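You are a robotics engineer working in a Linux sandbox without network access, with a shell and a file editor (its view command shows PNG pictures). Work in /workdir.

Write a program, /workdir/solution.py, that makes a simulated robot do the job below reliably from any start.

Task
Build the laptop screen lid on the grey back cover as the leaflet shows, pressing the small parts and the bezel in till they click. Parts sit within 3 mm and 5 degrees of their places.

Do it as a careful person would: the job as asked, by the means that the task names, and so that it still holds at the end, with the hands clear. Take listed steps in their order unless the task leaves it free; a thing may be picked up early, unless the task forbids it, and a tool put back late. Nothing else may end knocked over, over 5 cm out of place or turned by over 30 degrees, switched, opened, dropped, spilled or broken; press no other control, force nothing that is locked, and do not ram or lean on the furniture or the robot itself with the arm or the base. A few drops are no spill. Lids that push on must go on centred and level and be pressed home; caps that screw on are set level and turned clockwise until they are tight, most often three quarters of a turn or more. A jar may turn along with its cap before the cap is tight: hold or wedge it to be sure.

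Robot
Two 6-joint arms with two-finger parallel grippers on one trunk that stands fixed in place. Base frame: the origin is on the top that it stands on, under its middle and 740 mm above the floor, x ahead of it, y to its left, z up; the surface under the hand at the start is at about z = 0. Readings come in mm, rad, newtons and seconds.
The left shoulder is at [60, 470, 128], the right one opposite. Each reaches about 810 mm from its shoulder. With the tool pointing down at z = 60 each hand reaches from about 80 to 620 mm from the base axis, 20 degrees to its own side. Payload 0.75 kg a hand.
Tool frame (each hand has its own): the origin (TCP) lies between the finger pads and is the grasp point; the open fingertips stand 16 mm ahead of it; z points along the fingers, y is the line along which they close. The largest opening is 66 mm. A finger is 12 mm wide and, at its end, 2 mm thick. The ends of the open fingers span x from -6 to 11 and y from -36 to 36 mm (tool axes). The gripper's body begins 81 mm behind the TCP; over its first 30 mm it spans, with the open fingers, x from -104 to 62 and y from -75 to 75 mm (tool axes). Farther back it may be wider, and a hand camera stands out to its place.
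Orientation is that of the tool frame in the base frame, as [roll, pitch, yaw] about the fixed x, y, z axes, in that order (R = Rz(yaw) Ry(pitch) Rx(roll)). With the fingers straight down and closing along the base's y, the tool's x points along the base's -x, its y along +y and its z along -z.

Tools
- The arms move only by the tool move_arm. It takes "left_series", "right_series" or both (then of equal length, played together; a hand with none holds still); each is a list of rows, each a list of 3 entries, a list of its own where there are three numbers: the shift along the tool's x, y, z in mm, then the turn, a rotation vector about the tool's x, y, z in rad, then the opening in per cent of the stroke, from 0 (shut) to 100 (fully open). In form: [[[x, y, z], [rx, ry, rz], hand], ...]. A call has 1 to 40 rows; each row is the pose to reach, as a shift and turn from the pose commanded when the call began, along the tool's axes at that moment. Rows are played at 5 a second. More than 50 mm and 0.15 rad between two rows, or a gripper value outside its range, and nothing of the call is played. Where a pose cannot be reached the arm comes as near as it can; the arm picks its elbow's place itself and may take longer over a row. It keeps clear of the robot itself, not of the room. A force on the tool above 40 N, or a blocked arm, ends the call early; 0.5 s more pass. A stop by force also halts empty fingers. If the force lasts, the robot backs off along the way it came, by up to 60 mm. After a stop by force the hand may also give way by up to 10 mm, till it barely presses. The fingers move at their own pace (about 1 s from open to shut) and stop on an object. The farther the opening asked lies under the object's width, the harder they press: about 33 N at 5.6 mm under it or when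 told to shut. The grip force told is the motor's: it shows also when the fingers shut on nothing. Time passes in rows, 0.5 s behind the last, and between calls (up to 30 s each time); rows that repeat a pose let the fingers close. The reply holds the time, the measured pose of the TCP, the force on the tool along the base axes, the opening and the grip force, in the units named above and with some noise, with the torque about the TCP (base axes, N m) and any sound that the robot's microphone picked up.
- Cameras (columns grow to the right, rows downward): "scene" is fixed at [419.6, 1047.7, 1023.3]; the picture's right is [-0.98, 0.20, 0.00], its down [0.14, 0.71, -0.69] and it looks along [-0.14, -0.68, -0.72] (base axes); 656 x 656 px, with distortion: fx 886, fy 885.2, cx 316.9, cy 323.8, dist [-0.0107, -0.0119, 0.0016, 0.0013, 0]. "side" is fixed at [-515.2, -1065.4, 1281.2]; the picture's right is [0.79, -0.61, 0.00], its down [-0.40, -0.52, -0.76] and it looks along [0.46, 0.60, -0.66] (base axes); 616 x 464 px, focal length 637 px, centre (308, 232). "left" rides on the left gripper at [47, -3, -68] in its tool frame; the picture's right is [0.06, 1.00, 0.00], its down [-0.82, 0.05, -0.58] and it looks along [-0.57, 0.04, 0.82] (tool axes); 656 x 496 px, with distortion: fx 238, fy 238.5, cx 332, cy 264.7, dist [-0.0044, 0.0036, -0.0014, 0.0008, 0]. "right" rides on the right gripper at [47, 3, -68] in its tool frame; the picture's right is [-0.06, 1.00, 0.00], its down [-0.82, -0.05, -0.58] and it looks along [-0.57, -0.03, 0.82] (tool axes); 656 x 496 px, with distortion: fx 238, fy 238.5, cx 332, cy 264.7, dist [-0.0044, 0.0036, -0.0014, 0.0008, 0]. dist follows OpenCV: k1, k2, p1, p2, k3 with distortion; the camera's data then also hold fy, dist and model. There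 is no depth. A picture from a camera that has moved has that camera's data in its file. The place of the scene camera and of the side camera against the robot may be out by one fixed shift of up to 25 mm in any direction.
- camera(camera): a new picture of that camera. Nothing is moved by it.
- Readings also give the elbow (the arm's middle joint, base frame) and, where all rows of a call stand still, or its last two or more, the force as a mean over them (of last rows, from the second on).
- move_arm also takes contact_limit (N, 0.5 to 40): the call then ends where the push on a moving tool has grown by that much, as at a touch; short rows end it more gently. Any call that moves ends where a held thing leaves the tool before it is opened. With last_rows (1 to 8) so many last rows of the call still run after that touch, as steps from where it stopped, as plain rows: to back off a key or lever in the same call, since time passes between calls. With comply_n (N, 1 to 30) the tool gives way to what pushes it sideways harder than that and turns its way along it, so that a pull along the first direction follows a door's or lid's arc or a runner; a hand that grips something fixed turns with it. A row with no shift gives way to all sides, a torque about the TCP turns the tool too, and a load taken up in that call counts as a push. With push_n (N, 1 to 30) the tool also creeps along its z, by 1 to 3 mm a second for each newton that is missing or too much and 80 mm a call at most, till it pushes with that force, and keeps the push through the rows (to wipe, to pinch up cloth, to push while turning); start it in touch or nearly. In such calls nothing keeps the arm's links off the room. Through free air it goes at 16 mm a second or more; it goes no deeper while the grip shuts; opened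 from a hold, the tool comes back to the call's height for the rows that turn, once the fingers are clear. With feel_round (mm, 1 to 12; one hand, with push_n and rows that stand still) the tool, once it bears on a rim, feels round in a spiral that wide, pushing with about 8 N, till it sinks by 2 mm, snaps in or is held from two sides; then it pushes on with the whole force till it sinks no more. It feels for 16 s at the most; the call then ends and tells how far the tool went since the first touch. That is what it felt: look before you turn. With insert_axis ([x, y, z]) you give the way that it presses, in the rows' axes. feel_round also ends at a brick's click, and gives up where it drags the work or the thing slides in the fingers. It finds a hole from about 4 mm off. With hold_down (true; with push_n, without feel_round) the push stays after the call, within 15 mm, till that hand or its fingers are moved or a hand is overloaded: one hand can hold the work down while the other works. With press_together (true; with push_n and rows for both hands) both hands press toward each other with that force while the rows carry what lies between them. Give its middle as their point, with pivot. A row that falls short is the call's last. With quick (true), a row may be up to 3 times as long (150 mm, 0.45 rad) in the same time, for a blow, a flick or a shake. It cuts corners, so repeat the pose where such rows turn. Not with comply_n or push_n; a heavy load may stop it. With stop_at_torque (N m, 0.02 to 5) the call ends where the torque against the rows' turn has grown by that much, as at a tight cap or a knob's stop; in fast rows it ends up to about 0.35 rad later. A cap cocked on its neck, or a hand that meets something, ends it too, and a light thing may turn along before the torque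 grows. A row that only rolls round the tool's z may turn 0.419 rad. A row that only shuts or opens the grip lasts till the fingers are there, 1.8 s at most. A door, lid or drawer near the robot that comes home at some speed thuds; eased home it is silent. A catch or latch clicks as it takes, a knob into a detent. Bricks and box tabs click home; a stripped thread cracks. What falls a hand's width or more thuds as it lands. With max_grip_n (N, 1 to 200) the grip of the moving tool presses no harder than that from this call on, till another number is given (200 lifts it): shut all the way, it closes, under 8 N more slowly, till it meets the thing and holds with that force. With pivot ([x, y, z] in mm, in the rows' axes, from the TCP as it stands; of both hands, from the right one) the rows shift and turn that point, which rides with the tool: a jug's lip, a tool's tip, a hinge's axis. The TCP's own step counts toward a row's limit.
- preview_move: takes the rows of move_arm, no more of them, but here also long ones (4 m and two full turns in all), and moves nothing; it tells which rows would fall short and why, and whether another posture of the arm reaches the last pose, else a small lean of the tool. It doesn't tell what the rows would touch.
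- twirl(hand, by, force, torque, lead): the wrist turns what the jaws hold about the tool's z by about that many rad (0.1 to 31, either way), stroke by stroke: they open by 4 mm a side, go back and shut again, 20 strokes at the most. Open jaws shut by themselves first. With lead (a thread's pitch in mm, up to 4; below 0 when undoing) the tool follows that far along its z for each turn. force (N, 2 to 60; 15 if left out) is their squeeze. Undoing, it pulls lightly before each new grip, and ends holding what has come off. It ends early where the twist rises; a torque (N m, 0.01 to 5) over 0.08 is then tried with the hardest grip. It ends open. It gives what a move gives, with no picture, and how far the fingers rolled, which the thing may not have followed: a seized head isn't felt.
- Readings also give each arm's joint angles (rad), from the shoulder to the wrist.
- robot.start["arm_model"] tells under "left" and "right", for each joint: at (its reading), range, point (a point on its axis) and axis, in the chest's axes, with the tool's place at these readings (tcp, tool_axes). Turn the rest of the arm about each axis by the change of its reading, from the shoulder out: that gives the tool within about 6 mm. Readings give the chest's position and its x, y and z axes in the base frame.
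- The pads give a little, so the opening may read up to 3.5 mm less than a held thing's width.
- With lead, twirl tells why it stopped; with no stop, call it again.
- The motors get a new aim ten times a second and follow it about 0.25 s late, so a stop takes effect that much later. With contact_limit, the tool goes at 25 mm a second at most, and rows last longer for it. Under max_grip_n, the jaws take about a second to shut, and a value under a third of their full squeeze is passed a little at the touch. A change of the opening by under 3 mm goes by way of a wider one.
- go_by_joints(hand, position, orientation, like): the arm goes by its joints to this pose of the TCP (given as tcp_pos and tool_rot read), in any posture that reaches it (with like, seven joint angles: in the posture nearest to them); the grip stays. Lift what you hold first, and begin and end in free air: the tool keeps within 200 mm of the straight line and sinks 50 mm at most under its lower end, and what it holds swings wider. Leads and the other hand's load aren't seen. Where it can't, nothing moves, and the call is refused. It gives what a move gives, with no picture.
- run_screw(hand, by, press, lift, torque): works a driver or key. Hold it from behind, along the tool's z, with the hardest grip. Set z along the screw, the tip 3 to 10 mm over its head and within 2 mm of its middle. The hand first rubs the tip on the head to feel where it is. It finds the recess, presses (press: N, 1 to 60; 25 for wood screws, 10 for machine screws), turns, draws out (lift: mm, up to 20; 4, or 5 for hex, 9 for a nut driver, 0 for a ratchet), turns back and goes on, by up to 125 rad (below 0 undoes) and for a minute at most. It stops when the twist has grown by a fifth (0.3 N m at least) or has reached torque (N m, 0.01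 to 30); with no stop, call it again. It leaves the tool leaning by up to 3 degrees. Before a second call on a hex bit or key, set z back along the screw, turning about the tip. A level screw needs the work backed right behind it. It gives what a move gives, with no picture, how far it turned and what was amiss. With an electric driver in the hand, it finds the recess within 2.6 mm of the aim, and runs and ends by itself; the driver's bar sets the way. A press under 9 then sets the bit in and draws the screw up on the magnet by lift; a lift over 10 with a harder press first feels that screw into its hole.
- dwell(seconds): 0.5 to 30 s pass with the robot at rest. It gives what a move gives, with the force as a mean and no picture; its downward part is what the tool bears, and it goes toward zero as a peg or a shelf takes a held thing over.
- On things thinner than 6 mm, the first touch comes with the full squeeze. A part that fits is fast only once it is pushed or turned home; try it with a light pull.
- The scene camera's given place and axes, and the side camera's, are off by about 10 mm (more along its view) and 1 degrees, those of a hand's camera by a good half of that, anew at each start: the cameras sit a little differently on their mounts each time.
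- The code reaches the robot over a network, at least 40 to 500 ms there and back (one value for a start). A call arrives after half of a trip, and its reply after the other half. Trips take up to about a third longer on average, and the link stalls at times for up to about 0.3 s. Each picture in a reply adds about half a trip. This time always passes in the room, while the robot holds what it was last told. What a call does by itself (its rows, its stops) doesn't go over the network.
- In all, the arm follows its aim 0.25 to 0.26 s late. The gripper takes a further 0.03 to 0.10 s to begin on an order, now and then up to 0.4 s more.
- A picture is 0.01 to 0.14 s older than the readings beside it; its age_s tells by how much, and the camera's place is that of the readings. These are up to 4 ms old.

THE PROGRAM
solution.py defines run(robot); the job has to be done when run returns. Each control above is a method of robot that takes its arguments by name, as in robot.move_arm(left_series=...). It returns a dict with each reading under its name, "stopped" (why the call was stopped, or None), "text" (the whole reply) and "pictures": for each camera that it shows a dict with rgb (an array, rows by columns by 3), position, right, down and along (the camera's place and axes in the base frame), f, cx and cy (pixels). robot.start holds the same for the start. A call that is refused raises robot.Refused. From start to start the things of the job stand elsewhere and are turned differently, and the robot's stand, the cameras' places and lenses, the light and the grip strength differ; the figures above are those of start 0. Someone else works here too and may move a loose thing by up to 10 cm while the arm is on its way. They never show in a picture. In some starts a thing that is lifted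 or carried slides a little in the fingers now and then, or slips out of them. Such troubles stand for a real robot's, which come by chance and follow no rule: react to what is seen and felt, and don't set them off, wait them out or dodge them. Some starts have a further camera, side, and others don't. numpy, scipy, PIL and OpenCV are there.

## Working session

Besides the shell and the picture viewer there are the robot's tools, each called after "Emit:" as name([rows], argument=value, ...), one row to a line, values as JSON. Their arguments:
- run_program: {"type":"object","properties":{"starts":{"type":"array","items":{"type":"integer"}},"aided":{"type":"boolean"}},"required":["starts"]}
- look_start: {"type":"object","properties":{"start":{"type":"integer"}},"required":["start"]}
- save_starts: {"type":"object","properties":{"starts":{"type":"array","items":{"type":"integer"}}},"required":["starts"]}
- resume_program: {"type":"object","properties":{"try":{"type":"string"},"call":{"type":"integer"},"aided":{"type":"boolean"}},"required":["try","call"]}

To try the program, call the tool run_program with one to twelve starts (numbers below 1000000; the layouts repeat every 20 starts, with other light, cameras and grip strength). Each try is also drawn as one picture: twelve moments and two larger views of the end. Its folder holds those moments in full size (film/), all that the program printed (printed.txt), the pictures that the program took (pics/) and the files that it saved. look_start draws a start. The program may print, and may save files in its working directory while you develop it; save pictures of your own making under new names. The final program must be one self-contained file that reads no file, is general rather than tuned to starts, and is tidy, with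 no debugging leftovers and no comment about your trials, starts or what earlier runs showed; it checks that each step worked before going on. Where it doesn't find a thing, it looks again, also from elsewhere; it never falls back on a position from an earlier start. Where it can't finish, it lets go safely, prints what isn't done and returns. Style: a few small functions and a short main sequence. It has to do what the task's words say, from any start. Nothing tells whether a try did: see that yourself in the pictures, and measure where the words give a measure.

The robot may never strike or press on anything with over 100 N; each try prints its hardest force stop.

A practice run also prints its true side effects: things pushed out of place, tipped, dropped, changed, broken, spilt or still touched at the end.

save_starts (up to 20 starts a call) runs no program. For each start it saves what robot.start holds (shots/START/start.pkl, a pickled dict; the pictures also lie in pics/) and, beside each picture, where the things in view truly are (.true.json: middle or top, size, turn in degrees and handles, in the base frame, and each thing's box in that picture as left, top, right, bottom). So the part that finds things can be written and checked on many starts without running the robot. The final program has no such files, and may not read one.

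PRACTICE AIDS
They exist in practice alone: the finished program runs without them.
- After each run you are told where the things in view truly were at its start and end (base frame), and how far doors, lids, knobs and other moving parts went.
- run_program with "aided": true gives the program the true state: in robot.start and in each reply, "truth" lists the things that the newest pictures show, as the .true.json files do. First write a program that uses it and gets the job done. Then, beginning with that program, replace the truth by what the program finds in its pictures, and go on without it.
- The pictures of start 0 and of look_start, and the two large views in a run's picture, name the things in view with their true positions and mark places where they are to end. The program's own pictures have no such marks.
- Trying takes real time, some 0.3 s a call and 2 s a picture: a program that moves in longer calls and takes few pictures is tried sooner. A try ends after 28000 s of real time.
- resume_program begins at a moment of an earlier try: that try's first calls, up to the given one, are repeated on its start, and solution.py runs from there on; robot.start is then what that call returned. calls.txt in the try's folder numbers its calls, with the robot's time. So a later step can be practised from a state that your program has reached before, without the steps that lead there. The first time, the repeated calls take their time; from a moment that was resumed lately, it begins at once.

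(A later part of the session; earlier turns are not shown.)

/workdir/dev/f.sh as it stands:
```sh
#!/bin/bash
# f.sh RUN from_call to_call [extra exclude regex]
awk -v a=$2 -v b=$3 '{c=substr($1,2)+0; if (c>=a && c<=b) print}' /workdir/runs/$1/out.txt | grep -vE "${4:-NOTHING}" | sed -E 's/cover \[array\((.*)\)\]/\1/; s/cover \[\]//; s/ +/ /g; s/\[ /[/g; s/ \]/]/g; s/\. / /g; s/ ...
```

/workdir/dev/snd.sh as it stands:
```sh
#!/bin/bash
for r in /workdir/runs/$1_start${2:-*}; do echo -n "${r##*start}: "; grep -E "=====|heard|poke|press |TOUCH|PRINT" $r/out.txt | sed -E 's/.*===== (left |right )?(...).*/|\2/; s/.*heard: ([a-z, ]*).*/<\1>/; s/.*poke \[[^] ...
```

```bash
cd /workdir && cat src/00_head.py src/25_view.py src/30_fit.py src/35_things.py; cat dev/debug.py
```

```text
"""Builds the laptop screen lid on the grey back cover, in the order of the leaflet.

Everything is measured with the hand cameras, by laying box models of the things on the edges in the
pictures. Lengths are in mm, angles in rad and poses are 4 x 4 matrices. Each thing has its own frame
with z = 0 at its underside, turned as it lies in the finished lid: x away from the robot, y to the left.
"""
import collections
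import functools
import itertools
import re

import cv2
import numpy as np
from scipy.spatial.distance import cdist
from scipy.spatial.transform import Rotation
# ---------------------------------------------------------------- pictures

class View:
    """A picture, the pose of its camera and a mask of the pixels that the fingers leave free."""

    def __init__(self, picture, camera):
        self.rgb, self.camera = picture['rgb'], camera
        self.focal = np.array([picture['f'], picture.get('fy', picture['f'])], float)
        self.centre = np.array([picture['cx'], picture['cy']], float)
        self.distortion = np.array(picture.get('dist', np.zeros(5)), float)
        self.smooth = cv2.GaussianBlur(self.rgb.astype('f4'), (0, 0), .7)
        self.grain = 1.2 * np.median(norm(self.smooth[::5, 2::4] - self.smooth[::5, :-2:4], axis=2))
        self.free = np.zeros(self.rgb.shape[:2], 'u1')
        self.free[3:-3, 3:-3] = 1

    def project(self, points):
        seen = (points - self.camera[:3, 3]) @ self.camera[:3, :3]
        x, y = (np.clip(seen[..., axis] / np.maximum(seen[..., 2], 1e-3), -4, 4) for axis in (0, 1))
        k1, k2, p1, p2, k3 = self.distortion
        r = np.minimum(x * x + y * y, 4)
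        bulge = 1 + r * (k1 + r * (k2 + r * k3)) + 2 * (p1 * y + p2 * x)
        return np.stack([x * bulge + p2 * r, y * bulge + p1 * r], -1) * self.focal + self.centre

    def rays(self, pixels):
        if not len(pixels):
            return np.zeros((0, 3))
        plain = cv2.undistortPoints(((pixels - self.centre) / self.focal)[:, None], np.eye(3), self.distortion)
        return np.c_[plain[:, 0], np.ones(len(plain))] @ self.camera[:3, :3].T

    def shows(self, points):
        pixels = np.clip(self.project(points).round().astype(int), 0, np.array(self.free.shape[::-1]) - 1)
        return self.free[pixels[..., 1], pixels[..., 0]] > 0

    def edge_normals(self, points, along):
        """Where edge points show, the direction across the edge there and the pixels to the next point."""
        pixels = self.project(points)
        tangents = self.project(points + along) - pixels
        lengths = norm(tangents, axis=1) + 1e-9
        return pixels, np.c_[tangents[:, 1], -tangents[:, 0]] / lengths[:, None], lengths

    def edge_slopes(self, points, normals):
        """How many pixels each point moves across its edge for a mm along the three axes."""
        seen = (points - self.camera[:3, 3]) @ self.camera[:3, :3]
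        slopes = np.c_[normals, -(normals * seen[:, :2]).sum(1) / seen[:, 2]] * (self.focal[0] / seen[:, 2:])
        return slopes @ self.camera[:3, :3].T
# ---------------------------------------------------------------- fitting box models to pictures

class Shape:
    """A rigid thing made of boxes (x0, x1, y0, y1, z0, z1, colour), with points along their edges.

    The boxes in rounded stand for round parts: they hide things but have no edges. The rings
    (x, y, z, radius) are round holes in top faces.
    """

    def __init__(self, boxes, spacing=1., rounded=(), rings=()):
        every = list(boxes) + list(rounded)
        self.low = np.array([[min(b[0:2]), min(b[2:4]), min(b[4:6])] for b in every], 'f4')
        self.high = np.array([[max(b[0:2]), max(b[2:4]), max(b[4:6])] for b in every], 'f4')
        self.colours = np.array([b[6] for b in every], float)
        self.size = (self.high.max(0) - self.low.min(0)).astype(float)
        edges = []
        for low, high in zip(self.low[:len(boxes)], self.high):
            for side in itertools.product((-1, 0, 1), repeat=3):
                if side.count(0) == 1:
                    along = np.array(side) == 0
                    count = int(((high - low) @ along - 1) / spacing)
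                    middle = (low + high + (high - low) * side) / 2
                    edges.append([(middle + (k - (count - 1) / 2) * spacing * along, along * spacing, side)
                                  for k in range(count)])
        for (*centre, radius), quarter in itertools.product(rings, range(4)):
            turns = [rot_z(np.pi / 2 * (quarter + k / 3)) for k in range(3)]
            edges.append([(centre + turn[:, 0] * radius, turn[:, 1] * radius / 2, UP) for turn in turns])
        self.points, self.along, self.sides = np.array(sum(edges, []), float).transpose(1, 0, 2)
        self.edge_numbers = np.repeat(np.arange(len(edges)), [len(edge) for edge in edges])

    def cast(self, eye, rays):
        """For rays in the shape's frame: the distance to the first box, its index and its face's axis."""
        scale = 1 / np.where(abs(rays) < 1e-9, 1e-9, rays).astype('f4')
        enter, leave = [], []
        for axis in range(3):
            a = np.outer(scale[:, axis], self.low[:, axis] - np.float32(eye[axis]))
            b = np.outer(scale[:, axis], self.high[:, axis] - np.float32(eye[axis]))
            enter.append(np.minimum(a, b))
            leave.append(np.maximum(a, b))
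        near = np.maximum.reduce(enter)
        near[(near > np.minimum.reduce(leave)) | (near < 0)] = np.inf
        every, box = np.arange(len(rays)), near.argmin(1)
        return near[every, box], box, np.argmax([e[every, box] for e in enter], 0)

    def distances(self, points, axes=3):
        """How far the points are from the shape; with two axes, as seen from above."""
        points = points[:, None, :axes]
        beyond = np.maximum(np.maximum(self.low[:, :axes] - points, points - self.high[:, :axes]), 0)
        return np.sqrt((beyond * beyond).sum(2).min(1))


def trace(bodies, eye, rays):
    """What each ray meets among the (shape, pose) bodies: distance, colour (-1: nothing), face axis."""
    distance, colour, face = np.full(len(rays), np.inf), np.full((len(rays), 3), -1.), np.full(len(rays), 2)
    for shape, frame in bodies:
        far, box, axis = shape.cast(carry(inv(frame), eye), rays @ frame[:3, :3])
        nearer = far < distance
        distance[nearer], colour[nearer], face[nearer] = far[nearer], shape.colours[box[nearer]], axis[nearer]
    return distance, colour, face


Edges = collections.namedtuple('Edges', 'points along colour_steps weights numbers')


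def visible_edges(view, bodies, others=()):
    """The edge points of the bodies that should show in the view, among the other bodies."""
    eye = view.camera[:3, 3]
    parts = []
    for index, (shape, frame) in enumerate(bodies):
        facing = ((carry(inv(frame), eye) - shape.points) * shape.sides > 0).any(1)
        parts.append((carry(frame, shape.points[facing]), shape.along[facing] @ frame[:3, :3].T,
                      shape.edge_numbers[facing] * len(bodies) + index, abs(shape.sides[facing]).sum(1) == 1))
    points, along, numbers, ring = map(np.concatenate, zip(*parts))
    scene = list(bodies) + list(others)
    keep = view.shows(points)
    keep[keep] = trace(scene, eye, points[keep] - eye)[0] > .997
    points, along, numbers, ring = points[keep], along[keep], numbers[keep], ring[keep]
    pixels, normals, lengths = view.edge_normals(points, along)
    _, before, face_before = trace(scene, eye, view.rays(pixels - 1.2 * normals))
    _, after, face_after = trace(scene, eye, view.rays(pixels + 1.2 * normals))
    unlike = (before != after).any(1) | ring
    step = after * np.where(face_after == 2, 1, .7)[:, None] - before * np.where(face_before == 2, 1, .7)[:, None]
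    step[~unlike | (before[:, 0] < 0) | (after[:, 0] < 0) | (norm(step, axis=1) < 40)] = 0
    weights = np.minimum(lengths / 3, 1) * np.where(unlike, 1, .4)
    keep = unlike | (face_before != face_after)
    return Edges(points[keep], along[keep], step[keep], weights[keep], numbers[keep])


def edge_candidates(view, pixels, normals, steps, reach):
    """The strongest edges across each point, within reach pixels: their offsets and strengths (0 to 1)."""
    offsets = np.arange(-reach - 1.5, reach + 1.6, .5)
    where = (pixels[:, None] + offsets[None, :, None] * normals[:, None]).astype('f4')
    profile = cv2.remap(view.smooth, where, None, cv2.INTER_LINEAR)
    free = cv2.remap(view.free, where, None, cv2.INTER_NEAREST)
    change = profile[:, 4:] - profile[:, :-4]
    size = norm(change, axis=2)
    agrees = np.einsum('nsc,nc->ns', change, steps) >= .2 * size * norm(steps, axis=1)[:, None]
    a, b, c = size[:, :-2], size[:, 1:-1], size[:, 2:]
    contrast = np.maximum(b - view.grain, 0) / (profile[:, 3:-3].mean(2) + 25)
    strength = contrast ** 2 / (contrast ** 2 + .01) * ((b > a) & (b >= c) & agrees[:, 1:-1]) * free[:, 3:-3]
    exact = offsets[3:-3] + np.clip(.25 * (a - c) / np.minimum(a - 2 * b + c, -1e-6), -.5, .5)
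    best = np.argsort(-strength, 1)[:, :5]
    return np.take_along_axis(exact, best, 1), np.take_along_axis(strength, best, 1)


Fit = collections.namedtuple('Fit', 'motion score support spread')


def fit_edges(view, edges_after, pivot, spread, reaches, step):
    """The motion, from step on, that lays a model's edges, as edges_after(motion) gives them, on the picture's.

    A spread is the covariance of a motion (3 shifts, 3 turns about the pivot). The score is the share
    of the edge points that were found, the support their number.
    """
    prior = inv(spread)
    for reach in reaches:
        motion = nudge(step, pivot)
        edges = edges_after(motion)
        if len(edges.points) < 6:
            return Fit(np.eye(4), 0., 0., spread)
        pixels, normals, _ = view.edge_normals(edges.points, edges.along)
        offsets, strengths = edge_candidates(view, pixels, normals, edges.colour_steps, reach)
        at_rest = carry(inv(motion), edges.points)
        for blur in np.geomspace(reach / 2, max(reach / 7, .55), 8):
            points = carry(nudge(step, pivot), at_rest)
            misses = offsets - ((view.project(points) - pixels) * normals).sum(1)[:, None]
            likely = strengths * np.exp(-.5 * (misses / blur) ** 2)
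            total = likely.sum(1) + 1e-12
            trust = edges.weights * total / (total + .1)
            # The points of one edge share its error, so a long edge counts for little more than a short one.
            trust /= (1 + np.bincount(edges.numbers, trust)[edges.numbers] / (10 * blur ** 2)) * (blur ** 2 + .5)
            slopes = view.edge_slopes(points, normals)
            jacobian = np.c_[slopes, np.cross(points - pivot - step[:3], slopes)]
            information = jacobian.T @ (jacobian * trust[:, None]) + prior
            pull = jacobian.T @ (trust * (likely * misses).sum(1) / total) - prior @ step
            change = np.linalg.solve(information, pull)
            step = np.r_[step[:3] + change[:3], rot_vector(rot(change[3:]) @ rot(step[3:]))]
    support = edges.weights @ (strengths * np.exp(-.5 * (misses / .8) ** 2)).max(1)
    return Fit(nudge(step, pivot), support / edges.weights.sum(), support, inv(information))


def best_fit(view, edges_after, pivot, spread, tries=1, reaches=(12, 6, 3)):
    """The best of several fits: the first half start anywhere in the spread, the others near the best so far."""
    def step_of(fit):
        return difference(fit.motion @ pose(pivot), pose(pivot))

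    def merit(fit):
        return fit.score - .004 * step_of(fit) @ inv(spread) @ step_of(fit)

    dice = np.random.default_rng(0)
    best = fit_edges(view, edges_after, pivot, spread, reaches, np.zeros(6))
    for number in range(1, tries):
        step = np.linalg.cholesky(spread) @ dice.normal(size=6)
        fit = fit_edges(view, edges_after, pivot, spread, reaches, step / 2 + step_of(best) if number > tries / 2 else step)
        if merit(fit) > merit(best) + .01 and fit.support > best.support * .7:
            best = fit
    return best


def fit_bodies(view, bodies, others, pivot, spread, tries=1, reaches=(12, 6, 3)):
    """The common motion of the (shape, pose) bodies that lays them on the picture."""
    def edges_after(motion):
        return visible_edges(view, [(shape, motion @ frame) for shape, frame in bodies], others)
    return best_fit(view, edges_after, pivot, spread, tries, reaches)


class Thing:
    """A thing's pose, the covariance of that pose and how clearly it was recognised. It serves as a body."""

    def __init__(self, kind, frame, spread=spread_of(3, 1, .01, .05), clarity=1.):
        self.kind, self.shape, self.pose, self.spread, self.clarity = kind, SHAPES[kind], frame, spread, clarity

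    def __iter__(self):
        return iter((self.shape, self.pose))

    @property
    def place(self):
        return self.pose[:3, 3]

    def points(self, count=40):
        return carry(self.pose, self.shape.points[::max(len(self.shape.points) // count, 1)])

    def footprint(self):
        """Points all over the ground that it covers."""
        grid = np.mgrid[-160:160:8, -160:160:8, 0:1].reshape(3, -1).T
        return carry(self.pose, grid[self.shape.distances(grid, 2) < 4])

    def gaps(self, points):
        """How far the points lie from it, as seen from above."""
        return self.shape.distances(carry(inv(self.pose), points), 2)

    def spans(self, points, margin):
        """Whether the points lie within its outer bounds, as seen from above."""
        points = carry(inv(self.pose), points)
        return ((points > self.shape.low.min(0) - margin) & (points < self.shape.high.max(0) + margin))[:, :2].all(1)

    def loosen(self, spread, pivot):
        """Allows for a further motion about the pivot with that covariance."""
        effect = np.eye(6)
        effect[:3, 3:] = np.cross(np.eye(3), pivot - self.place)
        self.spread = self.spread + effect @ spread @ effect.T

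    def measure(self, view, others, tries=2, reaches=(12, 6, 3), least=.4):
        """Fits it to the view, and takes the new pose if the fit scores at least that much."""
        fit = fit_bodies(view, [self], [body for body in others if body is not self], self.place, self.spread, tries, reaches)
        #> before = self.pose
        if fit.score >= least:
            self.pose, self.spread = fit.motion @ self.pose, fit.spread
        #> if least: note_measure(self, view, fit, before)
        return fit
# ---------------------------------------------------------------- the things of the job

BEIGE, GREY, FOIL, FOAM, MAT = (180, 175, 170), (80, 80, 92), (170, 170, 175), (45, 45, 50), (75, 110, 145)
BLACK, SILVER, CREAM = (35, 35, 38), (160, 160, 165), (190, 185, 170)
SATIN, GLASS = (62, 62, 68), (44, 44, 48)  # black, but glossy: either may show brighter than the other
COPPER, GOLD, RED, PINK = (205, 125, 60), (170, 135, 50), (175, 45, 45), (205, 85, 125)
GREEN, BLUE, WHITE = (35, 95, 65), (30, 80, 150), (205, 205, 210)
STEEL = (-2, -2, -2)  # mirrors its surroundings, so it may show in any colour
FLOOR = 9.  # the inside of the cover, above the table
BOTH = (1, -1)

ORDER = ('left hinge', 'right hinge', 'aerial', 'aerial', 'microphone', 'webcam', 'catch', 'clip', 'clip',
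         'panel', 'bezel', 'cap', 'cap', 'bumper', 'bumper')
# length, width, height and the seats (x, y, z) on the cover
SMALL_PARTS = {
    'aerial': (36, 9, 6, [(91.4, 85.3, FLOOR), (91.4, -85.3, FLOOR)]),
    'microphone': (16, 9, 6, [(91.4, 46.1, FLOOR)]),
    'webcam': (54, 9, 6, [(91.4, 0, FLOOR)]),
    'catch': (12, 9, 6, [(91.4, -46.1, FLOOR)]),
    'clip': (18, 12, 7, [(-88.6, 55, FLOOR), (-88.6, -55, FLOOR)]),
    'cap': (30, 13, 8, [(-110.7, 112, FLOOR + 3), (-110.7, -112, FLOOR + 3)]),
    'bumper': (16, 7, 8, [(90, 126, FLOOR + 5), (90, -126, FLOOR + 5)]),
}


def cover_boxes():
    def raised(x0, x1, y0, y1, height, colour=GREY):
        return x0, x1, y0, y1, FLOOR, FLOOR + height, colour
    boxes = [(-102.5, 102.5, -145, 145, 5.7, FLOOR, GREY), raised(-50, 60, -85, 85, .2, FOIL),
             raised(99.5, 102.5, -145, 145, 2), raised(-102.5, -99.5, -104, 104, 2)]
    for s in BOTH:
        boxes += [raised(x, x + 12, s * 91, s * 102, 1.2, COPPER) for x in (-30, 30)]
        boxes += [raised(x, x + 24.8, s * 107.6, s * 128.4, 1.6, FOAM) for x in (-67.3, 47.7)]
        boxes += [raised(-89.9, -87.3, s * y - 1.3, s * y + 1.3, 5, GOLD) for y in (100.2, 124.2)]
        boxes += [raised(-102.5, 102.5, s * 142, s * 145, 2), raised(-102.5, -99.5, s * 120, s * 145, 2),
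                  raised(82.8, 84.8, s * 105, s * 119, 5.2), raised(-76.4, -77.8, s * 71, s * 85, 5.2),
                  raised(30, 54, s * 134.6, s * 137, 5.2)]
    for length, width, _, seats in SMALL_PARTS.values():
        a, b = width / 2 + 1.35, length / 2 + 1.35
        for (x, y, z), s in itertools.product(seats, BOTH):
            if z == FLOOR:
                boxes += [raised(x + s * a, x + s * (a + .7), y - b + 1, y + b - 1, 1.9),
                          raised(x - a + 1, x + a - 1, y + s * b, y + s * (b + .7), 1.9)]
    return boxes


def nest_shape():
    """The nest with the cover in it. The slopes from its fences down to the cover show no edges."""
    boxes, slopes = [(-113.2, 113.2, -155.7, 155.7, .7, 5.7, BEIGE)], []
    for s in BOTH:
        boxes += [(s * 104.7, s * 109.5, -65.2, 65.2, 5.7, 9.5, BEIGE), (-46.3, 46.3, s * 147.2, s * 151.9, 5.7, 9.5, BEIGE)]
        slopes += [(s * 102.5, s * 104.7, -65.2, 65.2, 5.7, 9.4, GREY), (-46.3, 46.3, s * 145, s * 147.2, 5.7, 9.4, GREY)]
    return Shape(boxes + cover_boxes(), 3.5, rounded=slopes)


def hinge_shape(s):
    """The left (s = 1) or right hinge, with its origin between the two holes."""
    return Shape([(-7.9, 7.9, -s * 19.8, s * 27.8, 0, 1.7, STEEL), (-18, -7.9, -6, 6, 0, 1, STEEL),
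                  (-36, -23, -11, 11, 0, .8, STEEL), (7.9, 105.5, s * 24, s * 27.8, 0, 5.2, STEEL)], 1.5,
                 rounded=[(-25, -16, -13, 13, .5, 8.5, STEEL)], rings=[(0, 12, 1.7, 2.4), (0, -12, 1.7, 2.4)])


def panel_shape():
    return Shape([(-79, 79, -134, 134, 0, 2.9, SILVER), (-69.3, 76.3, -131, 131, 2.9, 3, GLASS),
                  (-79, -69.3, -110.5, 110.5, 2.9, 3, CREAM)]
                 + [(-9, 15, s * 84.5, s * 86.1, 3, 22, BLUE) for s in BOTH], 2.5)


def bezel_shape():
    plates, skirts = [(-101, -69.8, -143.5, 143.5), (75.8, 101, -117.7, 117.7)], []
    for s in BOTH:
        plates += [(-69.8, 75.8, s * 128.8, s * 143.5), (75.8, 101, s * 134.3, s * 143.5),
                   (75.8, 86.1, s * 117.7, s * 134.3), (93.8, 101, s * 117.7, s * 134.3)]
        skirts += [(s * 101, s * 102.5, -145, 145), (-101, 101, s * 143.5, s * 145)]
    pockets = [(86.1, 93.8, s * 117.7, s * 134.3, 5.5, 6, GREY) for s in BOTH]
    return Shape([(*plate, 8.5, 9, SATIN) for plate in plates] + [(*skirt, 2.6, 9, SATIN) for skirt in skirts], 2.5,
                 rounded=pockets)


def small_shape(kind, colour, *marks, rings=()):
    """A small part, with marks (x0, x1, y0, y1, colour) on its top. Its rounded edges make it look a little smaller."""
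    length, width, height = np.subtract(SMALL_PARTS[kind][:3], (.4, .4, .2))
    return Shape([(-width / 2, width / 2, -length / 2, length / 2, .2, height, colour)]
                 + [(*mark[:4], height, height + .05, mark[4]) for mark in marks], rings=rings)


SHAPES = {
    'nest': nest_shape(),
    'tapes and pads': Shape([box for box in cover_boxes() if box[6] in (COPPER, FOAM)], 3.5),
    'left hinge': hinge_shape(1), 'right hinge': hinge_shape(-1), 'panel': panel_shape(), 'bezel': bezel_shape(),
    'aerial': small_shape('aerial', BLACK, (-3.8, 3.8, -16.7, 16.7, COPPER)),
    'webcam': small_shape('webcam', GREEN, (-3, 3, 10, 22, FOIL), (-3, 3, -22, -10, FOIL), (-4, 4, -4, 4, FOAM)),
    'microphone': small_shape('microphone', PINK, rings=[(0, 0, 5.8, 1.5)]), 'catch': small_shape('catch', GOLD),
    'clip': small_shape('clip', WHITE), 'cap': small_shape('cap', BLACK), 'bumper': small_shape('bumper', RED),
    'long bar': Shape([(-7.5, 7.5, -110, 110, 0, 12, BEIGE)], 2.5),
    'short bar': Shape([(-7.5, 7.5, -60, 60, 0, 12, BEIGE)], 2.5),
    'leaflet': Shape([(0, 328, -210, 210, -3, 0, WHITE)], 6),
    'mat': Shape([(-140, 140, -200, 200, -1, 0, MAT)], 100),
}
# ================================================================ development only
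import pickle, time, traceback, os, sys, builtins
np.set_printoptions(suppress=True, precision=1, linewidth=200)
DBG = type('D', (), dict(out=None, calls=0, t=0., pic=0, truth={}, n=0, t0=time.time(), log=[]))
def say(*a):
    if DBG.out is None: DBG.out = open('out.txt', 'w')
    builtins.print(f'[{DBG.calls} {DBG.t:.0f}s]', *a, file=DBG.out, flush=True)
def print(*a):
    builtins.print(*a); say('PRINT', *a)
def show(d): return np.array2string(np.r_[d[:3], np.degrees(d[3:])], precision=1)
def showp(T): return show(np.r_[T[:3, 3], Rotation.from_matrix(T[:3, :3]).as_euler('xyz')])
class Logged:
    def __init__(s, r):
        s.r = r; s.start = dict(r.start); s.Refused = r.Refused; s.note(r.start)
        if r.start['t'] > 1: s.start['pictures'] = {k: dict(right=[1, 0, 0], down=[0, 1, 0], along=[0, 0, 1], position=[0, 0, 0]) for k in SIDES}
    def note(s, o):
        if o.get('truth'):
            for n in {t['name'] for t in o['truth']}:
                new = [t for t in o['truth'] if t['name'] == n]
                DBG.truth[n] = new + [t for t in DBG.truth.get(n, []) if all(norm(np.subtract(t['centre'], u['centre'])) > 3 for u in new)]
            DBG.last = o['truth']
    def __getattr__(s, name):
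        def call(**kw):
            o = getattr(s.r, name)(**kw); DBG.calls += 1; DBG.t = o.get('t', DBG.t); s.note(o)
            if name == 'camera': DBG.pic = DBG.calls; o['pictures'][kw['camera']]['n'] = DBG.calls
            extra = [l for l in o['text'].split('\n') if l and not l.startswith(('t:', 'left_', 'right_', 'chest ', 'left joints allow', 'right joints allow', 'stops so far'))]
            if extra and name != 'camera': say('  TEXT', ' | '.join(extra)[:400])
            return o
        return call
_view_init = View.__init__
def _vi(self, picture, camera): _view_init(self, picture, camera); self.n = picture.get('n', 0)
View.__init__ = _vi
def keep(label, view, bodies, **more):
    names = {id(s): k for k, s in SHAPES.items()}
    with open('fits.pkl', 'ab') as f:
        pickle.dump(dict(label=label, n=view.n, camera=view.camera.copy(), free=cv2.imencode('.png', view.free)[1], bodies=[(names.get(id(s)), T) for s, T in bodies], **more), f)
TRUE = {'aerial': 'copper aerial', 'microphone': 'pink microphone', 'webcam': 'green webcam board', 'catch': 'gold lid catch', 'clip': 'white wire clip', 'cap': 'hinge cap', 'bumper': 'red bumper',
        'left hinge': 'left lid hinge', 'right hinge': 'right lid hinge', 'panel': 'new display panel', 'bezel': 'new black bezel', 'cover': 'grey back cover'}
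def tpose(kind, t):
    T = flat(*t['centre'][:2], t['foot_top_z'][0], rad(t['yaw'] + 90))
    return T @ pose((-35, -4 if 'left' in kind else 4, 0)) if 'hinge' in kind else T
def true_cover():
    if not hasattr(DBG, 'cover') and TRUE['cover'] in DBG.truth: DBG.cover = flat(*DBG.truth[TRUE['cover']][0]['centre'][:2], 0)
    return getattr(DBG, 'cover', None)
def rel(T): return inv(DBG.bench.nest.pose) @ T if DBG.bench.nest else T
def note_measure(thing, view, fit, before):
    if fit.support > 0:
        say(' see', thing.kind, view.n, f'{fit.score:.2f}/{fit.support:.0f}', show(difference(fit.motion @ before, before)), showp(rel(thing.pose))); keep(thing.kind, view, [(thing.shape, fit.motion @ before)])
def note_fix(bench, arm, view, fit, tips):
    if fit.support > 0:
        say(' fix', arm.side, view.n, f'{fit.score:.2f}/{fit.support:.0f}', show(difference(inv(fit.motion) @ tips, tips)))
        keep('fix', view, [(t.shape, fit.motion @ t.pose) for t in [bench.nest] + bench.built], joints=arm.joints, side=arm.side, others=[(t.kind, t.pose) for t in bench.loose])
def note_truth(bench, thing):
    if true_cover() is None: return
    L = [(inv(true_cover()) @ tpose(thing.kind, t), t) for t in DBG.last if t['name'] == TRUE[thing.kind]]
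    if L:
        T, t = min(L, key=lambda e: norm((e[0] - rel(thing.pose))[:3, 3]))
        say(' TRUE', thing.kind, showp(T), 'tilt', t['tilt'], t['foot_top_z'], 'est-true', (rel(thing.pose) - T)[:3, 3], 'cover', [np.subtract(u['centre'][:2], DBG.cover[:2, 3]) for u in DBG.last if u['name'] == TRUE['cover']])
def note_loose(bench, views):
    def err(t):
        if true_cover() is None or t.kind not in TRUE: return ''
        return '~%.0f' % min([norm((inv(true_cover()) @ tpose(t.kind, u) - rel(t.pose))[:2, 3]) for u in DBG.truth.get(TRUE[t.kind], [])], default=-1)
    say('loose', [v.n for v in views][:3], '; '.join(f'{t.kind} {rel(t.pose)[0, 3]:.0f},{rel(t.pose)[1, 3]:.0f} {t.clarity:.1f}{err(t)}' for t in sorted(bench.loose, key=lambda t: t.kind)))
    for v in views: keep('loose', v, [tuple(t) for t in bench.loose + bench.scenery])
def checkpoint(bench):
    th = lambda L: [(t.kind, t.pose, t.spread, t.clarity) for t in L]
    with open('check.pkl', 'ab') as f:
        pickle.dump(dict(call=DBG.calls, t=DBG.t, cover=true_cover(), nest=bench.nest.pose, loose=th(bench.loose), built=th(bench.built), scenery=th(bench.scenery),
                         rest={k: v for k, v in vars(bench).items() if k not in ('arms', 'nest', 'hold', 'loose', 'built', 'scenery', 'failed', 'move')},
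                         arms=[dict({k: v for k, v in vars(a).items() if k in ('local', 'bias', 'opening', 'commanded', 'mount', 'tool', 'joints', 'width')}, errors=a.calibration.errors, samples=a.calibration.samples) for a in bench.arms]), f)
CHECK = None
def restore(bench):
    if CHECK is None or bench.arms[0].robot.start['t'] < 1: return False
    import base64, zlib
    c = min(pickle.loads(zlib.decompress(base64.b64decode(CHECK))), key=lambda c: abs(c['t'] - bench.arms[0].robot.start['t'])); say('restored', c['call'], c['t'], bench.arms[0].robot.start['t'])
    DBG.calls = c['call']
    if c['cover'] is not None: DBG.cover = c['cover']
    bench.nest = Thing('nest', c['nest'])
    for k in ('loose', 'built', 'scenery'): setattr(bench, k, [Thing(*t) for t in c[k]])
    bench.sounds.clear(); c['rest'].pop('sounds'); vars(bench).update(c['rest'])
    for a, d in zip(bench.arms, c['arms']):
        say('pose now - then', show(difference(a.tool, d['tool'])))
        a.calibration.errors, a.calibration.samples = d.pop('errors'), d.pop('samples'); [d.pop(k) for k in ('tool', 'joints')]; vars(a).update(d)
    return True
def finish(bench):
    pickle.dump(DBG.log, open('settle.pkl', 'wb'))
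    say('END', bench.sounds, 'real', round(time.time() - DBG.t0), 'cpu', round(time.process_time()))
```

```bash
cd /workdir && dev/snd.sh 024; grep -n "PRINT" runs/024_start92/out.txt | cut -c1-150; grep -n "PRINT" runs/024_start117/out.txt | cut -c1-150
```

```text
100: |hinp0p2<S>p0|hin<S>p0|aer!p0<S>p2|aerp0p2<S>k0|micp0p2<S>k0|webp0p2<S>k0|catp0p2<S>k0|clip0<S>p2|clip0p2k0<S>k3|panp0p3|bez!p0<S>p3|capp0<S>p0|capp0<S>p2|bump0p3<S>k0|bump0p3<S>k0

101: |hinp0p2p0<S>p1.5|hinp0p2<S>p0|aerp0p0p2<S>k0|aerp0p2k0<S>k3|micp0p2<S>k0|webp0p2<S>k0|catp0p2<S>k0|clip0p2k0<S>k3|clip0<S>p2<P><S>k0|panp0p3|bez!!!p0p3k3<S>k7|capp0p0<S>p2|capp0p2<S>p4|bump0p3k0<S>k3|bum<S>p0<P><S>k0

103: |hinp0p2p0<S>p1.5|hin<S>p0|aerp0p0p2<S>k0|aerp0p2<S>k0|micp0p2<S>k0|webp0p2<S>k0|catp0<S>p2<P><S>k0|clip0<S>p2|clip0p2<S>k0|panp0p3|bezp0p3k3<S>k7|capp0<S>p2|capp0p2p0p0<S>p2|bump0p3<S>k0|bump0p3<S>k0

117: |hin!!!!!!p0p2!!<S>p0|hinp0p2<S>p0|aerp0p2k0<S>k3|aerp0p2<S>k0|micp0p2KK!p0p2KK!<S>p0|web!p0p2<S>k0|catp0p2<S>k0|clip0p2<S>k0|cli<S>p0|panp0p3|bezp0p3!p0p3k3<S>k7|cap<S>p0|capp0p2<S>p4|bump0p3<S>k0|bump0p3k0<S>k3

87: |hinp0p2p0<S>p1.5|hin<S>p0|aerp0p2<S>k0|aerp0p2<S>k0|micp0p2<S>k0|web!p0p2<S>k0|catp0<S>p2|clip0p2<S>k0|cli<S>p0|panp0p3|bezp0p3k3<S>k7|capp0<S>p2|capp0p2<S>p4|bum<S>p0|bum<S>p0

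89: |hin<S>p0|hin<S>p0|aerp0p2<S>k0|aerp0<S>p0|micp0p2<S>k0|webp0<S>p2<P>k0<S>k3|cat<S>p0|cli<S>p0|clip0<S>p2|panp0p3|bezp0p3k3<S>k7|capp0<S>p2|capp0<S>p2|bump0<S>p3|bum!!!!!p0p3<S>k0

90: |hinp0p2<S>p0|hin<S>p0|aerp0p2<S>|aerp0p2<S>k0|micp0<S>p2<P><S>k0|webp0p2k0<S>k3|catp0p2<S>k0|cli<S>p0|clip0p2<S>|panp0p3|bez!p0p2!p0p3k3<S>k7|capp0<S>p2|capp0<S>p2|bum<S>p0|bump0p3<S>k0

92: |hin<S>p0|hin<S>p0|aer<S>p0<P><S>k0|aer<S>p0k0|micp0p2p0p2k0<S>k3|webp0p2<S>k0|catp0p2<S>k0|cli<S>p0|cli!!!!!p0p2p0p2k0<S>k3|panp0p3|bezp0p3k3k7<S>k10|capp0<S>p2|capp0<S>p2|bump0p3k0<S>k3|bump0p3<S>k0

93: |hinp0p2<S>p0|hin<S>p0|aerp0p2<S>k0|aer<S>p0|micp0p2<S>k0|webp0p2<S>k0|catp0p2k0<S>k3|clip0p2<S>k0|cli<S>p0|panp0p3|bezp0p3k3<P, S>k7|cap!p0p0p0p2p4!<P>p0<S>p2|capp0p2p0<S>p0|bump0p3<S>k0|bump0<S>p3<P><S>k0

95: |hinp0<S>p1.5|hin<S>p0|aerp0p2<S>k0|aerp0p2!p0p2<S>k0|micp0p2<S>k0|webp0p2<S>p0<P><S>k0|catp0p2<S>k0|clip0<S>p2|clip0p2<S>k0|panp0p3|bez!!!p0p3k3<S>k7|capp0<S>p2|capp0p2p0<S>p2|bump0p3<S>k0|bump0p3k0<S>k3

96: |hinp0p2<S>p0<P><S>k0|hinp0<S>p0|aerp0p2<S>k0|aerp0p2<S>k0|micp0p2k0<S>k3|web!p0<S>p2|catp0<S>p2<P>k0<S>k3|clip0<S>p0|clip0<S>p2|panp0p3|bez!p0p3k3k7k10<S>k13|capp0p0p2<S>p4|capp0<S>p2|bump0p3<S>k0|bump0p3<S>k0

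99: |hinp0p2<S>p0|hin<S>p0|aerp0p2<S>k0|aer!<S>p0|micp0p2p0p2<S>k0|webp0p0p2k0<S>k3|cat<S>p0|clip0<S>p2|clip0<S>p2|panp0p3|bezp0p3k3<S>k7|cap<S>p0|capp0p0<S>p2|bump0p3<S>k0|bump0p3<S>k0

457:[323 719s] PRINT the clip is not where it was seen
522:[373 835s] PRINT the clip is not in the fingers as it should be
573:[422 941s] PRINT the panel is not where it was seen
639:[472 1061s] PRINT the panel is not where it was seen
704:[522 1184s] PRINT the panel is not where it was seen
160:[77 206s] PRINT the fingers did not get down beside the left hinge
170:[93 233s] PRINT the left arm was stopped: stopped in row 3 (left hand): the force on the tool passed its limit at 41 N (the readings are from afte
180:[111 264s] PRINT the fingers did not get down beside the left hinge
186:[114 272s] PRINT the left hinge is not where it was seen
207:[127 308s] PRINT the panel is not where it was seen
234:[144 350s] PRINT the panel is no longer between the fingers
292:[189 456s] PRINT the left hinge is not where it was seen
309:[197 480s] PRINT the left hinge is not where it was seen
501:[371 815s] PRINT the microphone did not click
545:[410 884s] PRINT the microphone did not click
578:[432 922s] PRINT the webcam is not where it was seen
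821:[636 1301s] PRINT the bezel does not sit in its seat
```

```bash
cd /workdir && dev/f.sh 024_start92 315 470 "travel|  large|miss|at grasp" | cut -c1-170 | head -150
```

```text
[315] fix left 315 0.72/447 [0.2 0 -0.2 -0 0.1 0]
[315] TRUE clip [-87 53 16 0 0 180] tilt 1 [16.0, 23.0] est-true [-0.5 0.5 0.4] 
[316] TEXT heard: snap
[316] press 0 [-0.3 0.3 0.3 -0.3 -0.3 -0] [-1.6, 3.2, 3.2] 10.9
[316] TOUCH clip [-0.3 0.3 0.3 -0.3 -0.3 -0]
[321] fix left 321 0.69/690 [-0.1 0.1 0.1 -0 -0 0.1]
[321] see clip 321 0.86/30 [-0.6 0.3 -0.1 -0.3 -0 0] [-88.6 55 9.7 0 0 180]
[321] SITS clip 0.86 [0 0 0.7 0 0 0]
[321] TRUE clip [-89 55 9 0 0 180] tilt 0 [9.0, 16.0] est-true [0.4 0 0.7] 
[321] ===== clip
[321] == move clip left 0.4 grasp [0 -0.5 4.3 0 -10 -90] from [304.4 283.1 0 0 -0 176.7] to [284.4 -65.8 9 0 0 0.9]
[323] see panel 323 0.88/356 [-0.4 0.7 -0.2 0.5 -0.7 -0] [-43 420.9 13.6 3.6 -3.7 -130.2]
[323] loose [323] bezel 8,-432 6.1~1; bumper -18,-220 3.4~1; bumper -118,178 3.4~0; cap 29,225 2.1~1; cap 41,-288 2.0~1; clip -63,294 1.1~95; long bar 100,-371 2.2; long 
[323] see clip 323 0.46/20 [6.2 6 0 0 -0 3.1] [-56.8 299.5 0 0 0 178.9]
[323] PRINT the clip is not where it was seen
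[325] fix left 325 0.70/417 [-1.6 0.2 -0.1 -0 -0.2 0.1]
[325] see panel 325 0.87/590 [-0.4 0 -0.3 -0 0.1 0.1] [-43.3 420.9 13.3 3.6 -3.7 -130]
[325] loose [325] bezel 8,-432 6.1~1; bumper -118,178 3.4~0; bumper -18,-220 3.4~1; cap 29,225 2.2~1; cap 41,-288 2.0~1; long bar 100,-371 2.2; long bar -71,-371 1.7; pan
[327] fix left 327 0.68/394 [-0.3 0.4 0.3 -0 0 -0]
[327] see panel 327 0.84/599 [0.5 0.2 0.1 0 0.2 -0.1] [-42.8 421.1 13.4 3.4 -3.8 -130.1]
[327] loose [327] bezel 8,-432 6.1~1; bumper -118,178 3.4~0; bumper -18,-220 3.4~1; cap 30,226 2.2~1; cap 41,-288 2.0~1; long bar 100,-371 2.2; long bar -71,-371 1.7; pan
[329] fix left 329 0.70/427 [-0.8 0.5 -0.4 -0.1 0 0]
[329] see panel 329 0.92/302 [0.1 -0.5 -0.9 -0 -0.1 0.1] [-42.8 420.6 12.5 3.4 -3.8 -130]
[329] see bezel 329 0.85/196 [0.2 1 1.6 -0.2 -0.2 -0] [8.3 -431.5 7.4 -0.3 -3.3 89.7]
[329] loose [329] bezel 8,-432 6.1~2; bumper -118,179 3.4~1; bumper -18,-220 3.4~1; cap 30,226 2.2~1; cap 41,-288 2.0~1; long bar 100,-371 2.2; long bar -71,-371 1.7; pan
[347] see panel 331 0.93/722 [0.1 -0.1 0.1 0.1 -0.1 -0.1] [-42.7 420.5 12.6 3.4 -3.7 -130]
[347] see panel 333 0.88/395 [0.9 0.5 -0.7 0.3 0.1 -0] [-41.8 421 12 3.2 -3.6 -130.1]
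[347] see panel 335 0.84/370 [2.1 0.2 1 -0 -0.2 0] [-39.7 421.1 12.9 3.4 -3.5 -130]
[347] see bezel 335 0.84/9 [-0.6 -0.2 -0.3 0 -0 -0] [7.7 -431.7 7.2 -0.3 -3.3 89.7]
[347] see panel 337 0.88/718 [-2.6 0 -0.2 -0 0.3 0] [-42.3 421.1 12.8 3.1 -3.6 -130]
[347] see panel 339 0.91/534 [-0.8 -0.4 -0 0 0.1 -0] [-43.1 420.8 12.7 3.1 -3.7 -130]
[347] see panel 343 0.88/450 [-0 0.6 -0.8 -0 0 -0.1] [-43.2 421.4 11.9 3.1 -3.7 -130.1]
[347] see panel 345 0.85/467 [1.1 1.1 -0.1 0.2 -0.2 -0.1] [-42.1 422.4 11.8 3.1 -3.5 -130.1]
[347] see panel 347 0.80/163 [1 -0.1 0.2 -0.1 0 0.1] [-41 422.3 12 3.2 -3.6 -130.1]
[347] see bezel 347 0.69/111 [1.2 -2.1 -3.6 0.4 0.6 0.1] [8.9 -433.8 3.6 0.2 -3.7 89.7]
[347] loose [331, 333, 335] bezel 9,-434 6.1~1; bumper -118,178 3.4~0; bumper -18,-220 3.4~1; cap 29,226 2.2~1; cap 41,-288 2.0~1; clip -63,294 1.1~95; long bar 100,-371 
[366] see bezel 350 0.74/487 [-1.4 1.4 2.2 -0 -0.1 -0.2] [7.6 -432.3 5.8 0.1 -3.6 89.5]
[366] see bezel 352 0.77/310 [-0.2 -1.1 1 -0.2 -0.3 -0.1] [7.3 -433.4 6.8 -0.2 -3.4 89.5]
[366] see bezel 354 0.75/304 [0.7 2.3 0.4 -0 0.1 0.3] [8.1 -431.1 7.2 -0.1 -3.4 89.7]
[366] see bezel 356 0.80/583 [-0 -0.6 -0.9 0.1 -0 -0.1] [8 -431.8 6.3 -0.1 -3.4 89.6]
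[366] see bezel 358 0.73/706 [0.2 -0.8 -0.4 0.1 0.1 0] [8.2 -432.5 5.9 0 -3.5 89.6]
[366] see bezel 360 0.43/66 [-0.1 -1.4 0.3 -0 -0 0.5] [8.2 -432.5 5.9 0 -3.5 89.6]
[366] see bezel 362 0.81/550 [-0.1 0.3 0.4 0.1 -0 -0.1] [8.1 -432.3 6.2 -0 -3.6 89.6]
[366] see bezel 364 0.75/426 [-0.1 0.3 -0.3 -0.2 -0.2 0.2] [8.1 -432 5.9 -0.2 -3.4 89.8]
[366] see panel 366 0.68/113 [20 5.1 -13.2 -1.5 0.1 -1] [-21 427.1 -1.2 4 -4.8 -131.1]
[366] see bezel 366 0.74/222 [1.5 0.4 1 -0 -0.2 -0] [9.5 -431.6 6.9 -0.4 -3.3 89.8]
[366] loose [350, 352, 354] bezel 10,-432 6.1~1; bumper -18,-219 3.8~1; bumper -118,178 3.4~1; cap 31,226 2.2~1; cap 39,-288 2.0~2; clip -63,294 1.1~95; clip -62,-265 1.1
[366] == move clip right 10.6 grasp [-0 -0.5 4.3 0 10 90] from [314 -275.2 0.1 -0 0 0] to [284.4 -65.8 9 0 0 0.9]
[368] fix right 368 0.73/311 [-0.3 0.1 -0.4 -0.1 -0.2 -0.1]
[368] see bezel 368 0.69/122 [-1.4 -1 -0.9 0 0.2 -0.1] [8.2 -432.6 6 -0.2 -3.4 89.7]
[368] loose [368] bezel 8,-433 6.1~1; bumper -18,-219 3.8~1; bumper -118,178 3.4~1; cap 31,226 2.2~1; cap 40,-288 2.0~1; clip -63,294 1.1~95; clip -62,-265 1.1~224; long 
[368] see clip 368 0.62/14 [-6 2.6 0 -0 -0 0.8] [-68.2 -262.2 0.1 -0 -0 -0.1]
[371] fix right 371 0.66/235 [0.4 0.1 0.1 -0.1 -0.1 0.1]
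[371] see clip 371 0.54/16 [0.3 2.2 0 0 -0 1.7] [-67.9 -260 0.1 -0 -0 1.6]
[373] width 16.2
[373] PRINT the clip is not in the fingers as it should be
[396] see panel 380 0.42/298 [-7.8 -4.3 -1.4 -0.7 0.4 0.4] [-21 427.1 -1.2 4 -4.8 -131.1]
[396] see panel 382 0.86/382 [-19.3 -5.6 12.4 1.3 0 1] [-40.4 421.8 11.2 3.2 -3.8 -130]
[396] see panel 384 0.84/375 [-0.2 -0.2 0.5 0.1 -0.2 0.2] [-40.6 421.6 11.8 3.2 -3.7 -129.8]
[396] see bezel 384 0.86/10 [-0.6 0.4 -1.1 0.1 0 -0] [7.6 -432.2 4.9 -0.2 -3.4 89.7]
[396] see panel 386 0.88/737 [-1.1 -0.5 0.6 0.1 0.1 -0.1] [-41.8 421.2 12.3 3.1 -3.7 -129.9]
[396] see panel 388 0.90/529 [-1.2 -0.7 -0.1 -0 0 -0.1] [-43 420.5 12.2 3.1 -3.7 -130]
[396] see panel 392 0.88/450 [-0.3 1.4 -0.6 0 0 -0.2] [-43.3 422 11.7 3 -3.7 -130.1]
[396] see panel 394 0.85/473 [0.7 0.7 0.3 0.3 -0.3 0.1] [-42.6 422.6 12 3.1 -3.4 -130.1]
[396] see panel 396 0.80/173 [1.2 0.5 0.7 -0.1 0.1 0.1] [-41.4 423.1 12.7 3.1 -3.5 -130]
[396] see bezel 396 0.65/103 [1.6 -3.1 -4.9 0.7 0.6 0.2] [9.2 -435.3 -0 0.4 -4.1 89.9]
[396] loose [380, 382, 384] bezel 9,-435 6.1~1; bumper -18,-219 3.8~1; bumper -118,179 3.6~1; cap 30,226 2.2~1; cap 40,-288 2.0~1; clip -63,294 1.1~95; clip -71,-260 1.1~
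[415] see bezel 399 0.72/475 [-1.6 2.5 5.9 -0.2 -0.2 -0.3] [7.6 -432.8 5.8 0.2 -3.9 89.6]
[415] see bezel 401 0.78/309 [-0.4 0.2 1 -0.3 -0.3 -0] [7.3 -432.6 6.8 -0.2 -3.6 89.6]
[415] see bezel 403 0.76/309 [0.3 1.7 0.4 -0.2 0.1 0.2] [7.6 -430.9 7.2 -0 -3.4 89.7]
[415] see bezel 405 0.80/578 [0.7 -1 -0.9 0 -0 -0.1] [8.3 -432 6.3 -0.1 -3.4 89.6]
[415] see bezel 407 0.73/704 [-0.6 -0.5 0 0.1 0.2 -0] [7.7 -432.5 6.3 0.1 -3.5 89.6]
[415] see bezel 409 0.46/73 [0.4 -0.6 0.2 0 -0 0.3] [7.7 -432.5 6.3 0.1 -3.5 89.6]
[415] see bezel 411 0.79/545 [0.2 -0 -0.1 0 -0.1 -0] [7.9 -432.5 6.2 0 -3.6 89.6]
[415] see bezel 413 0.76/435 [0.2 0.5 -0.4 -0.2 -0.1 0.2] [8.1 -432 5.8 -0.1 -3.4 89.8]
[415] see panel 415 0.69/110 [20.6 5.4 -14.7 -1.6 0.1 -1] [-20.7 428.2 -2 4 -4.8 -131]
[415] see bezel 415 0.74/231 [0.9 0.1 0.7 -0 -0.2 -0] [9 -431.9 6.6 -0.3 -3.3 89.7]
[415] loose [399, 401, 403] bezel 9,-432 6.1~1; bumper -19,-220 4.0~2; bumper -118,178 3.6~1; cap 30,225 2.2~0; cap 39,-289 2.1~2; clip -63,294 1.1~95; long bar -70,-367 
[418] see panel 418 0.43/303 [-10 3.6 9.1 -0.5 -0.6 0.8] [-20.7 428.2 -2 4 -4.8 -131]
[420] see panel 420 0.27/147 [-9.5 -3 1.8 -0.2 0.7 -0.2] [-20.7 428.2 -2 4 -4.8 -131]
[420] == move panel left 0.4 grasp [3 85.3 7 0 0 180] from [344.7 418.4 -2 4 -4.8 -130.1] to [372.1 537.2 0 0 0 -179.1]
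[422] loose [422] bezel 9,-432 6.1~1; bumper -19,-220 4.0~2; bumper -118,178 3.6~1; cap 30,225 2.2~0; cap 39,-289 2.1~2; clip -63,294 1.1~95; long bar -70,-367 2.8; long 
[422] PRINT the panel is not where it was seen
[424] fix left 424 0.69/284 [-0 -1.2 0.1 0.1 0 0]
[424] loose [424] bezel 9,-432 6.1~1; bumper -19,-220 4.0~2; bumper -118,178 3.6~1; cap 30,225 2.2~0; cap 39,-289 2.1~2; clip -63,294 1.1~95; long bar -70,-367 2.8; long 
[426] see panel 426 0.89/651 [-0.9 0.9 -0.2 -0 0 0] [-42.9 420.5 12.8 3.1 -3.5 -130]
[426] loose [426] bezel 9,-432 6.1~1; bumper -19,-220 4.0~2; bumper -118,178 3.6~1; cap 30,225 2.2~0; cap 39,-289 2.1~2; clip -63,294 1.1~95; long bar -70,-367 2.8; long 
[428] fix left 428 0.66/636 [-0.3 -0.5 -0.7 -0.2 -0.1 0.1]
[428] see panel 428 0.89/654 [0.7 -0.7 -0.4 -0.3 0.1 -0] [-42.2 419.8 12.4 3.2 -3.8 -130]
[428] see bezel 428 0.48/175 [-1.3 16.4 -1 -0.2 0.1 -0.1] [9 -431.9 6.6 -0.3 -3.3 89.7]
[428] loose [428] bezel 9,-432 6.1~1; bumper -19,-220 4.0~2; bumper -118,178 3.6~1; cap 30,225 2.2~0; cap 39,-289 2.1~2; clip -63,294 1.1~95; long bar -70,-367 2.8; long 
[446] see panel 430 0.93/720 [-0.5 0.4 0.1 -0 -0.1 0] [-42.7 420.2 12.5 3.3 -3.7 -130]
[446] see panel 432 0.89/394 [1.4 0.8 -0.2 0.3 0 -0.1] [-41.3 420.9 12.3 3.1 -3.5 -130.1]
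[446] see panel 434 0.84/377 [0.5 0.7 0 -0 0 0.1] [-40.8 421.6 12.4 3.1 -3.5 -129.9]
[446] see bezel 434 0.85/11 [-2.3 0.2 -1.8 0.1 0 -0.1] [6.7 -431.6 4.8 -0.3 -3.5 89.6]
[446] see panel 436 0.88/732 [-1.5 -0.6 -0.3 -0.1 0.2 0] [-42.3 421.1 12.1 3 -3.7 -129.9]
[446] see panel 438 0.90/530 [-1 -0.4 0.2 -0 0.1 -0.1] [-43.3 420.6 12.3 3 -3.8 -130]
[446] see panel 442 0.87/451 [-0.1 1.2 -0.7 0 0 -0.1] [-43.4 421.9 11.5 3 -3.7 -130.1]
[446] see panel 444 0.85/478 [1.4 0.9 0.2 0.2 -0.3 0] [-41.9 422.8 11.7 3.1 -3.4 -130.1]
[446] see panel 446 0.80/161 [0.4 0.1 0.1 -0.1 0.1 0.1] [-41.5 422.9 11.8 3.1 -3.6 -130]
[446] see bezel 446 0.73/119 [2 -2.2 -1.5 0.1 0.6 0.2] [8.6 -433.9 3.2 0.3 -3.6 89.7]
[446] loose [430, 432, 434] bezel 9,-434 6.1~1; bumper -19,-220 4.0~2; bumper -118,178 3.6~0; cap 29,226 2.2~1; cap 39,-289 2.1~2; clip -63,294 1.1~95; long bar -70,-367 
[465] see bezel 449 0.75/491 [-1.2 1 2.5 -0 -0.1 -0.2] [7.5 -432.9 5.7 0.2 -3.6 89.5]
[465] see bezel 451 0.77/311 [0.2 -0.3 1.1 -0.1 -0.3 -0.1] [7.6 -433.3 6.8 -0.2 -3.4 89.5]
[465] see bezel 453 0.76/308 [0.5 1.8 0.7 -0.1 0.1 0.2] [8.1 -431.5 7.4 -0.1 -3.4 89.7]
[465] see bezel 455 0.80/583 [0.5 -0.5 -1.1 0.1 -0 -0.1] [8.6 -432 6.3 -0.1 -3.5 89.6]
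[465] see bezel 457 0.73/709 [-0.4 -0.2 -0.4 0.1 0.2 0] [8.2 -432.2 6 0 -3.5 89.7]
[465] see bezel 459 0.46/71 [-0.8 -1.4 0.2 -0 0 0.4] [8.2 -432.2 6 0 -3.5 89.7]
[465] see bezel 461 0.80/545 [-0.5 -0.2 0.4 0.1 -0 -0] [7.7 -432.4 6.3 0 -3.6 89.7]
[465] see bezel 463 0.74/421 [-0.1 -0.5 0.6 -0.4 -0.2 0.1] [7.6 -432.9 6.9 -0.2 -3.3 89.8]
[465] see panel 465 0.70/112 [19.7 5.8 -11.9 -1.4 0.1 -0.9] [-21.7 428.4 -0.1 3.9 -4.7 -131]
[465] see bezel 465 0.73/213 [1.2 1.7 -0.6 0.1 -0.2 -0] [8.9 -431.3 6.4 -0.4 -3.4 89.7]
[465] loose [449, 451, 453] bezel 9,-431 6.1~2; bumper -19,-220 4.0~2; bumper -117,178 3.6~1; cap 31,225 2.2~1; cap 39,-289 2.1~2; clip -63,294 1.1~95; clip -62,-264 1.1~
[468] see panel 468 0.42/292 [-9 3.3 7.6 -0.4 -0.5 0.8] [-21.7 428.4 -0.1 3.9 -4.7 -131]
[470] see panel 470 0.25/138 [-8.4 -0.4 2.6 0.3 0.8 1.5] [-21.7 428.4 -0.1 3.9 -4.7 -131]
[470] == move panel left 0.3 grasp [3 85.3 7 0 0 0] from [343.7 418.5 -0.1 3.9 -4.7 -130.1] to [372.1 523.9 0 0 0 -149.1]
```

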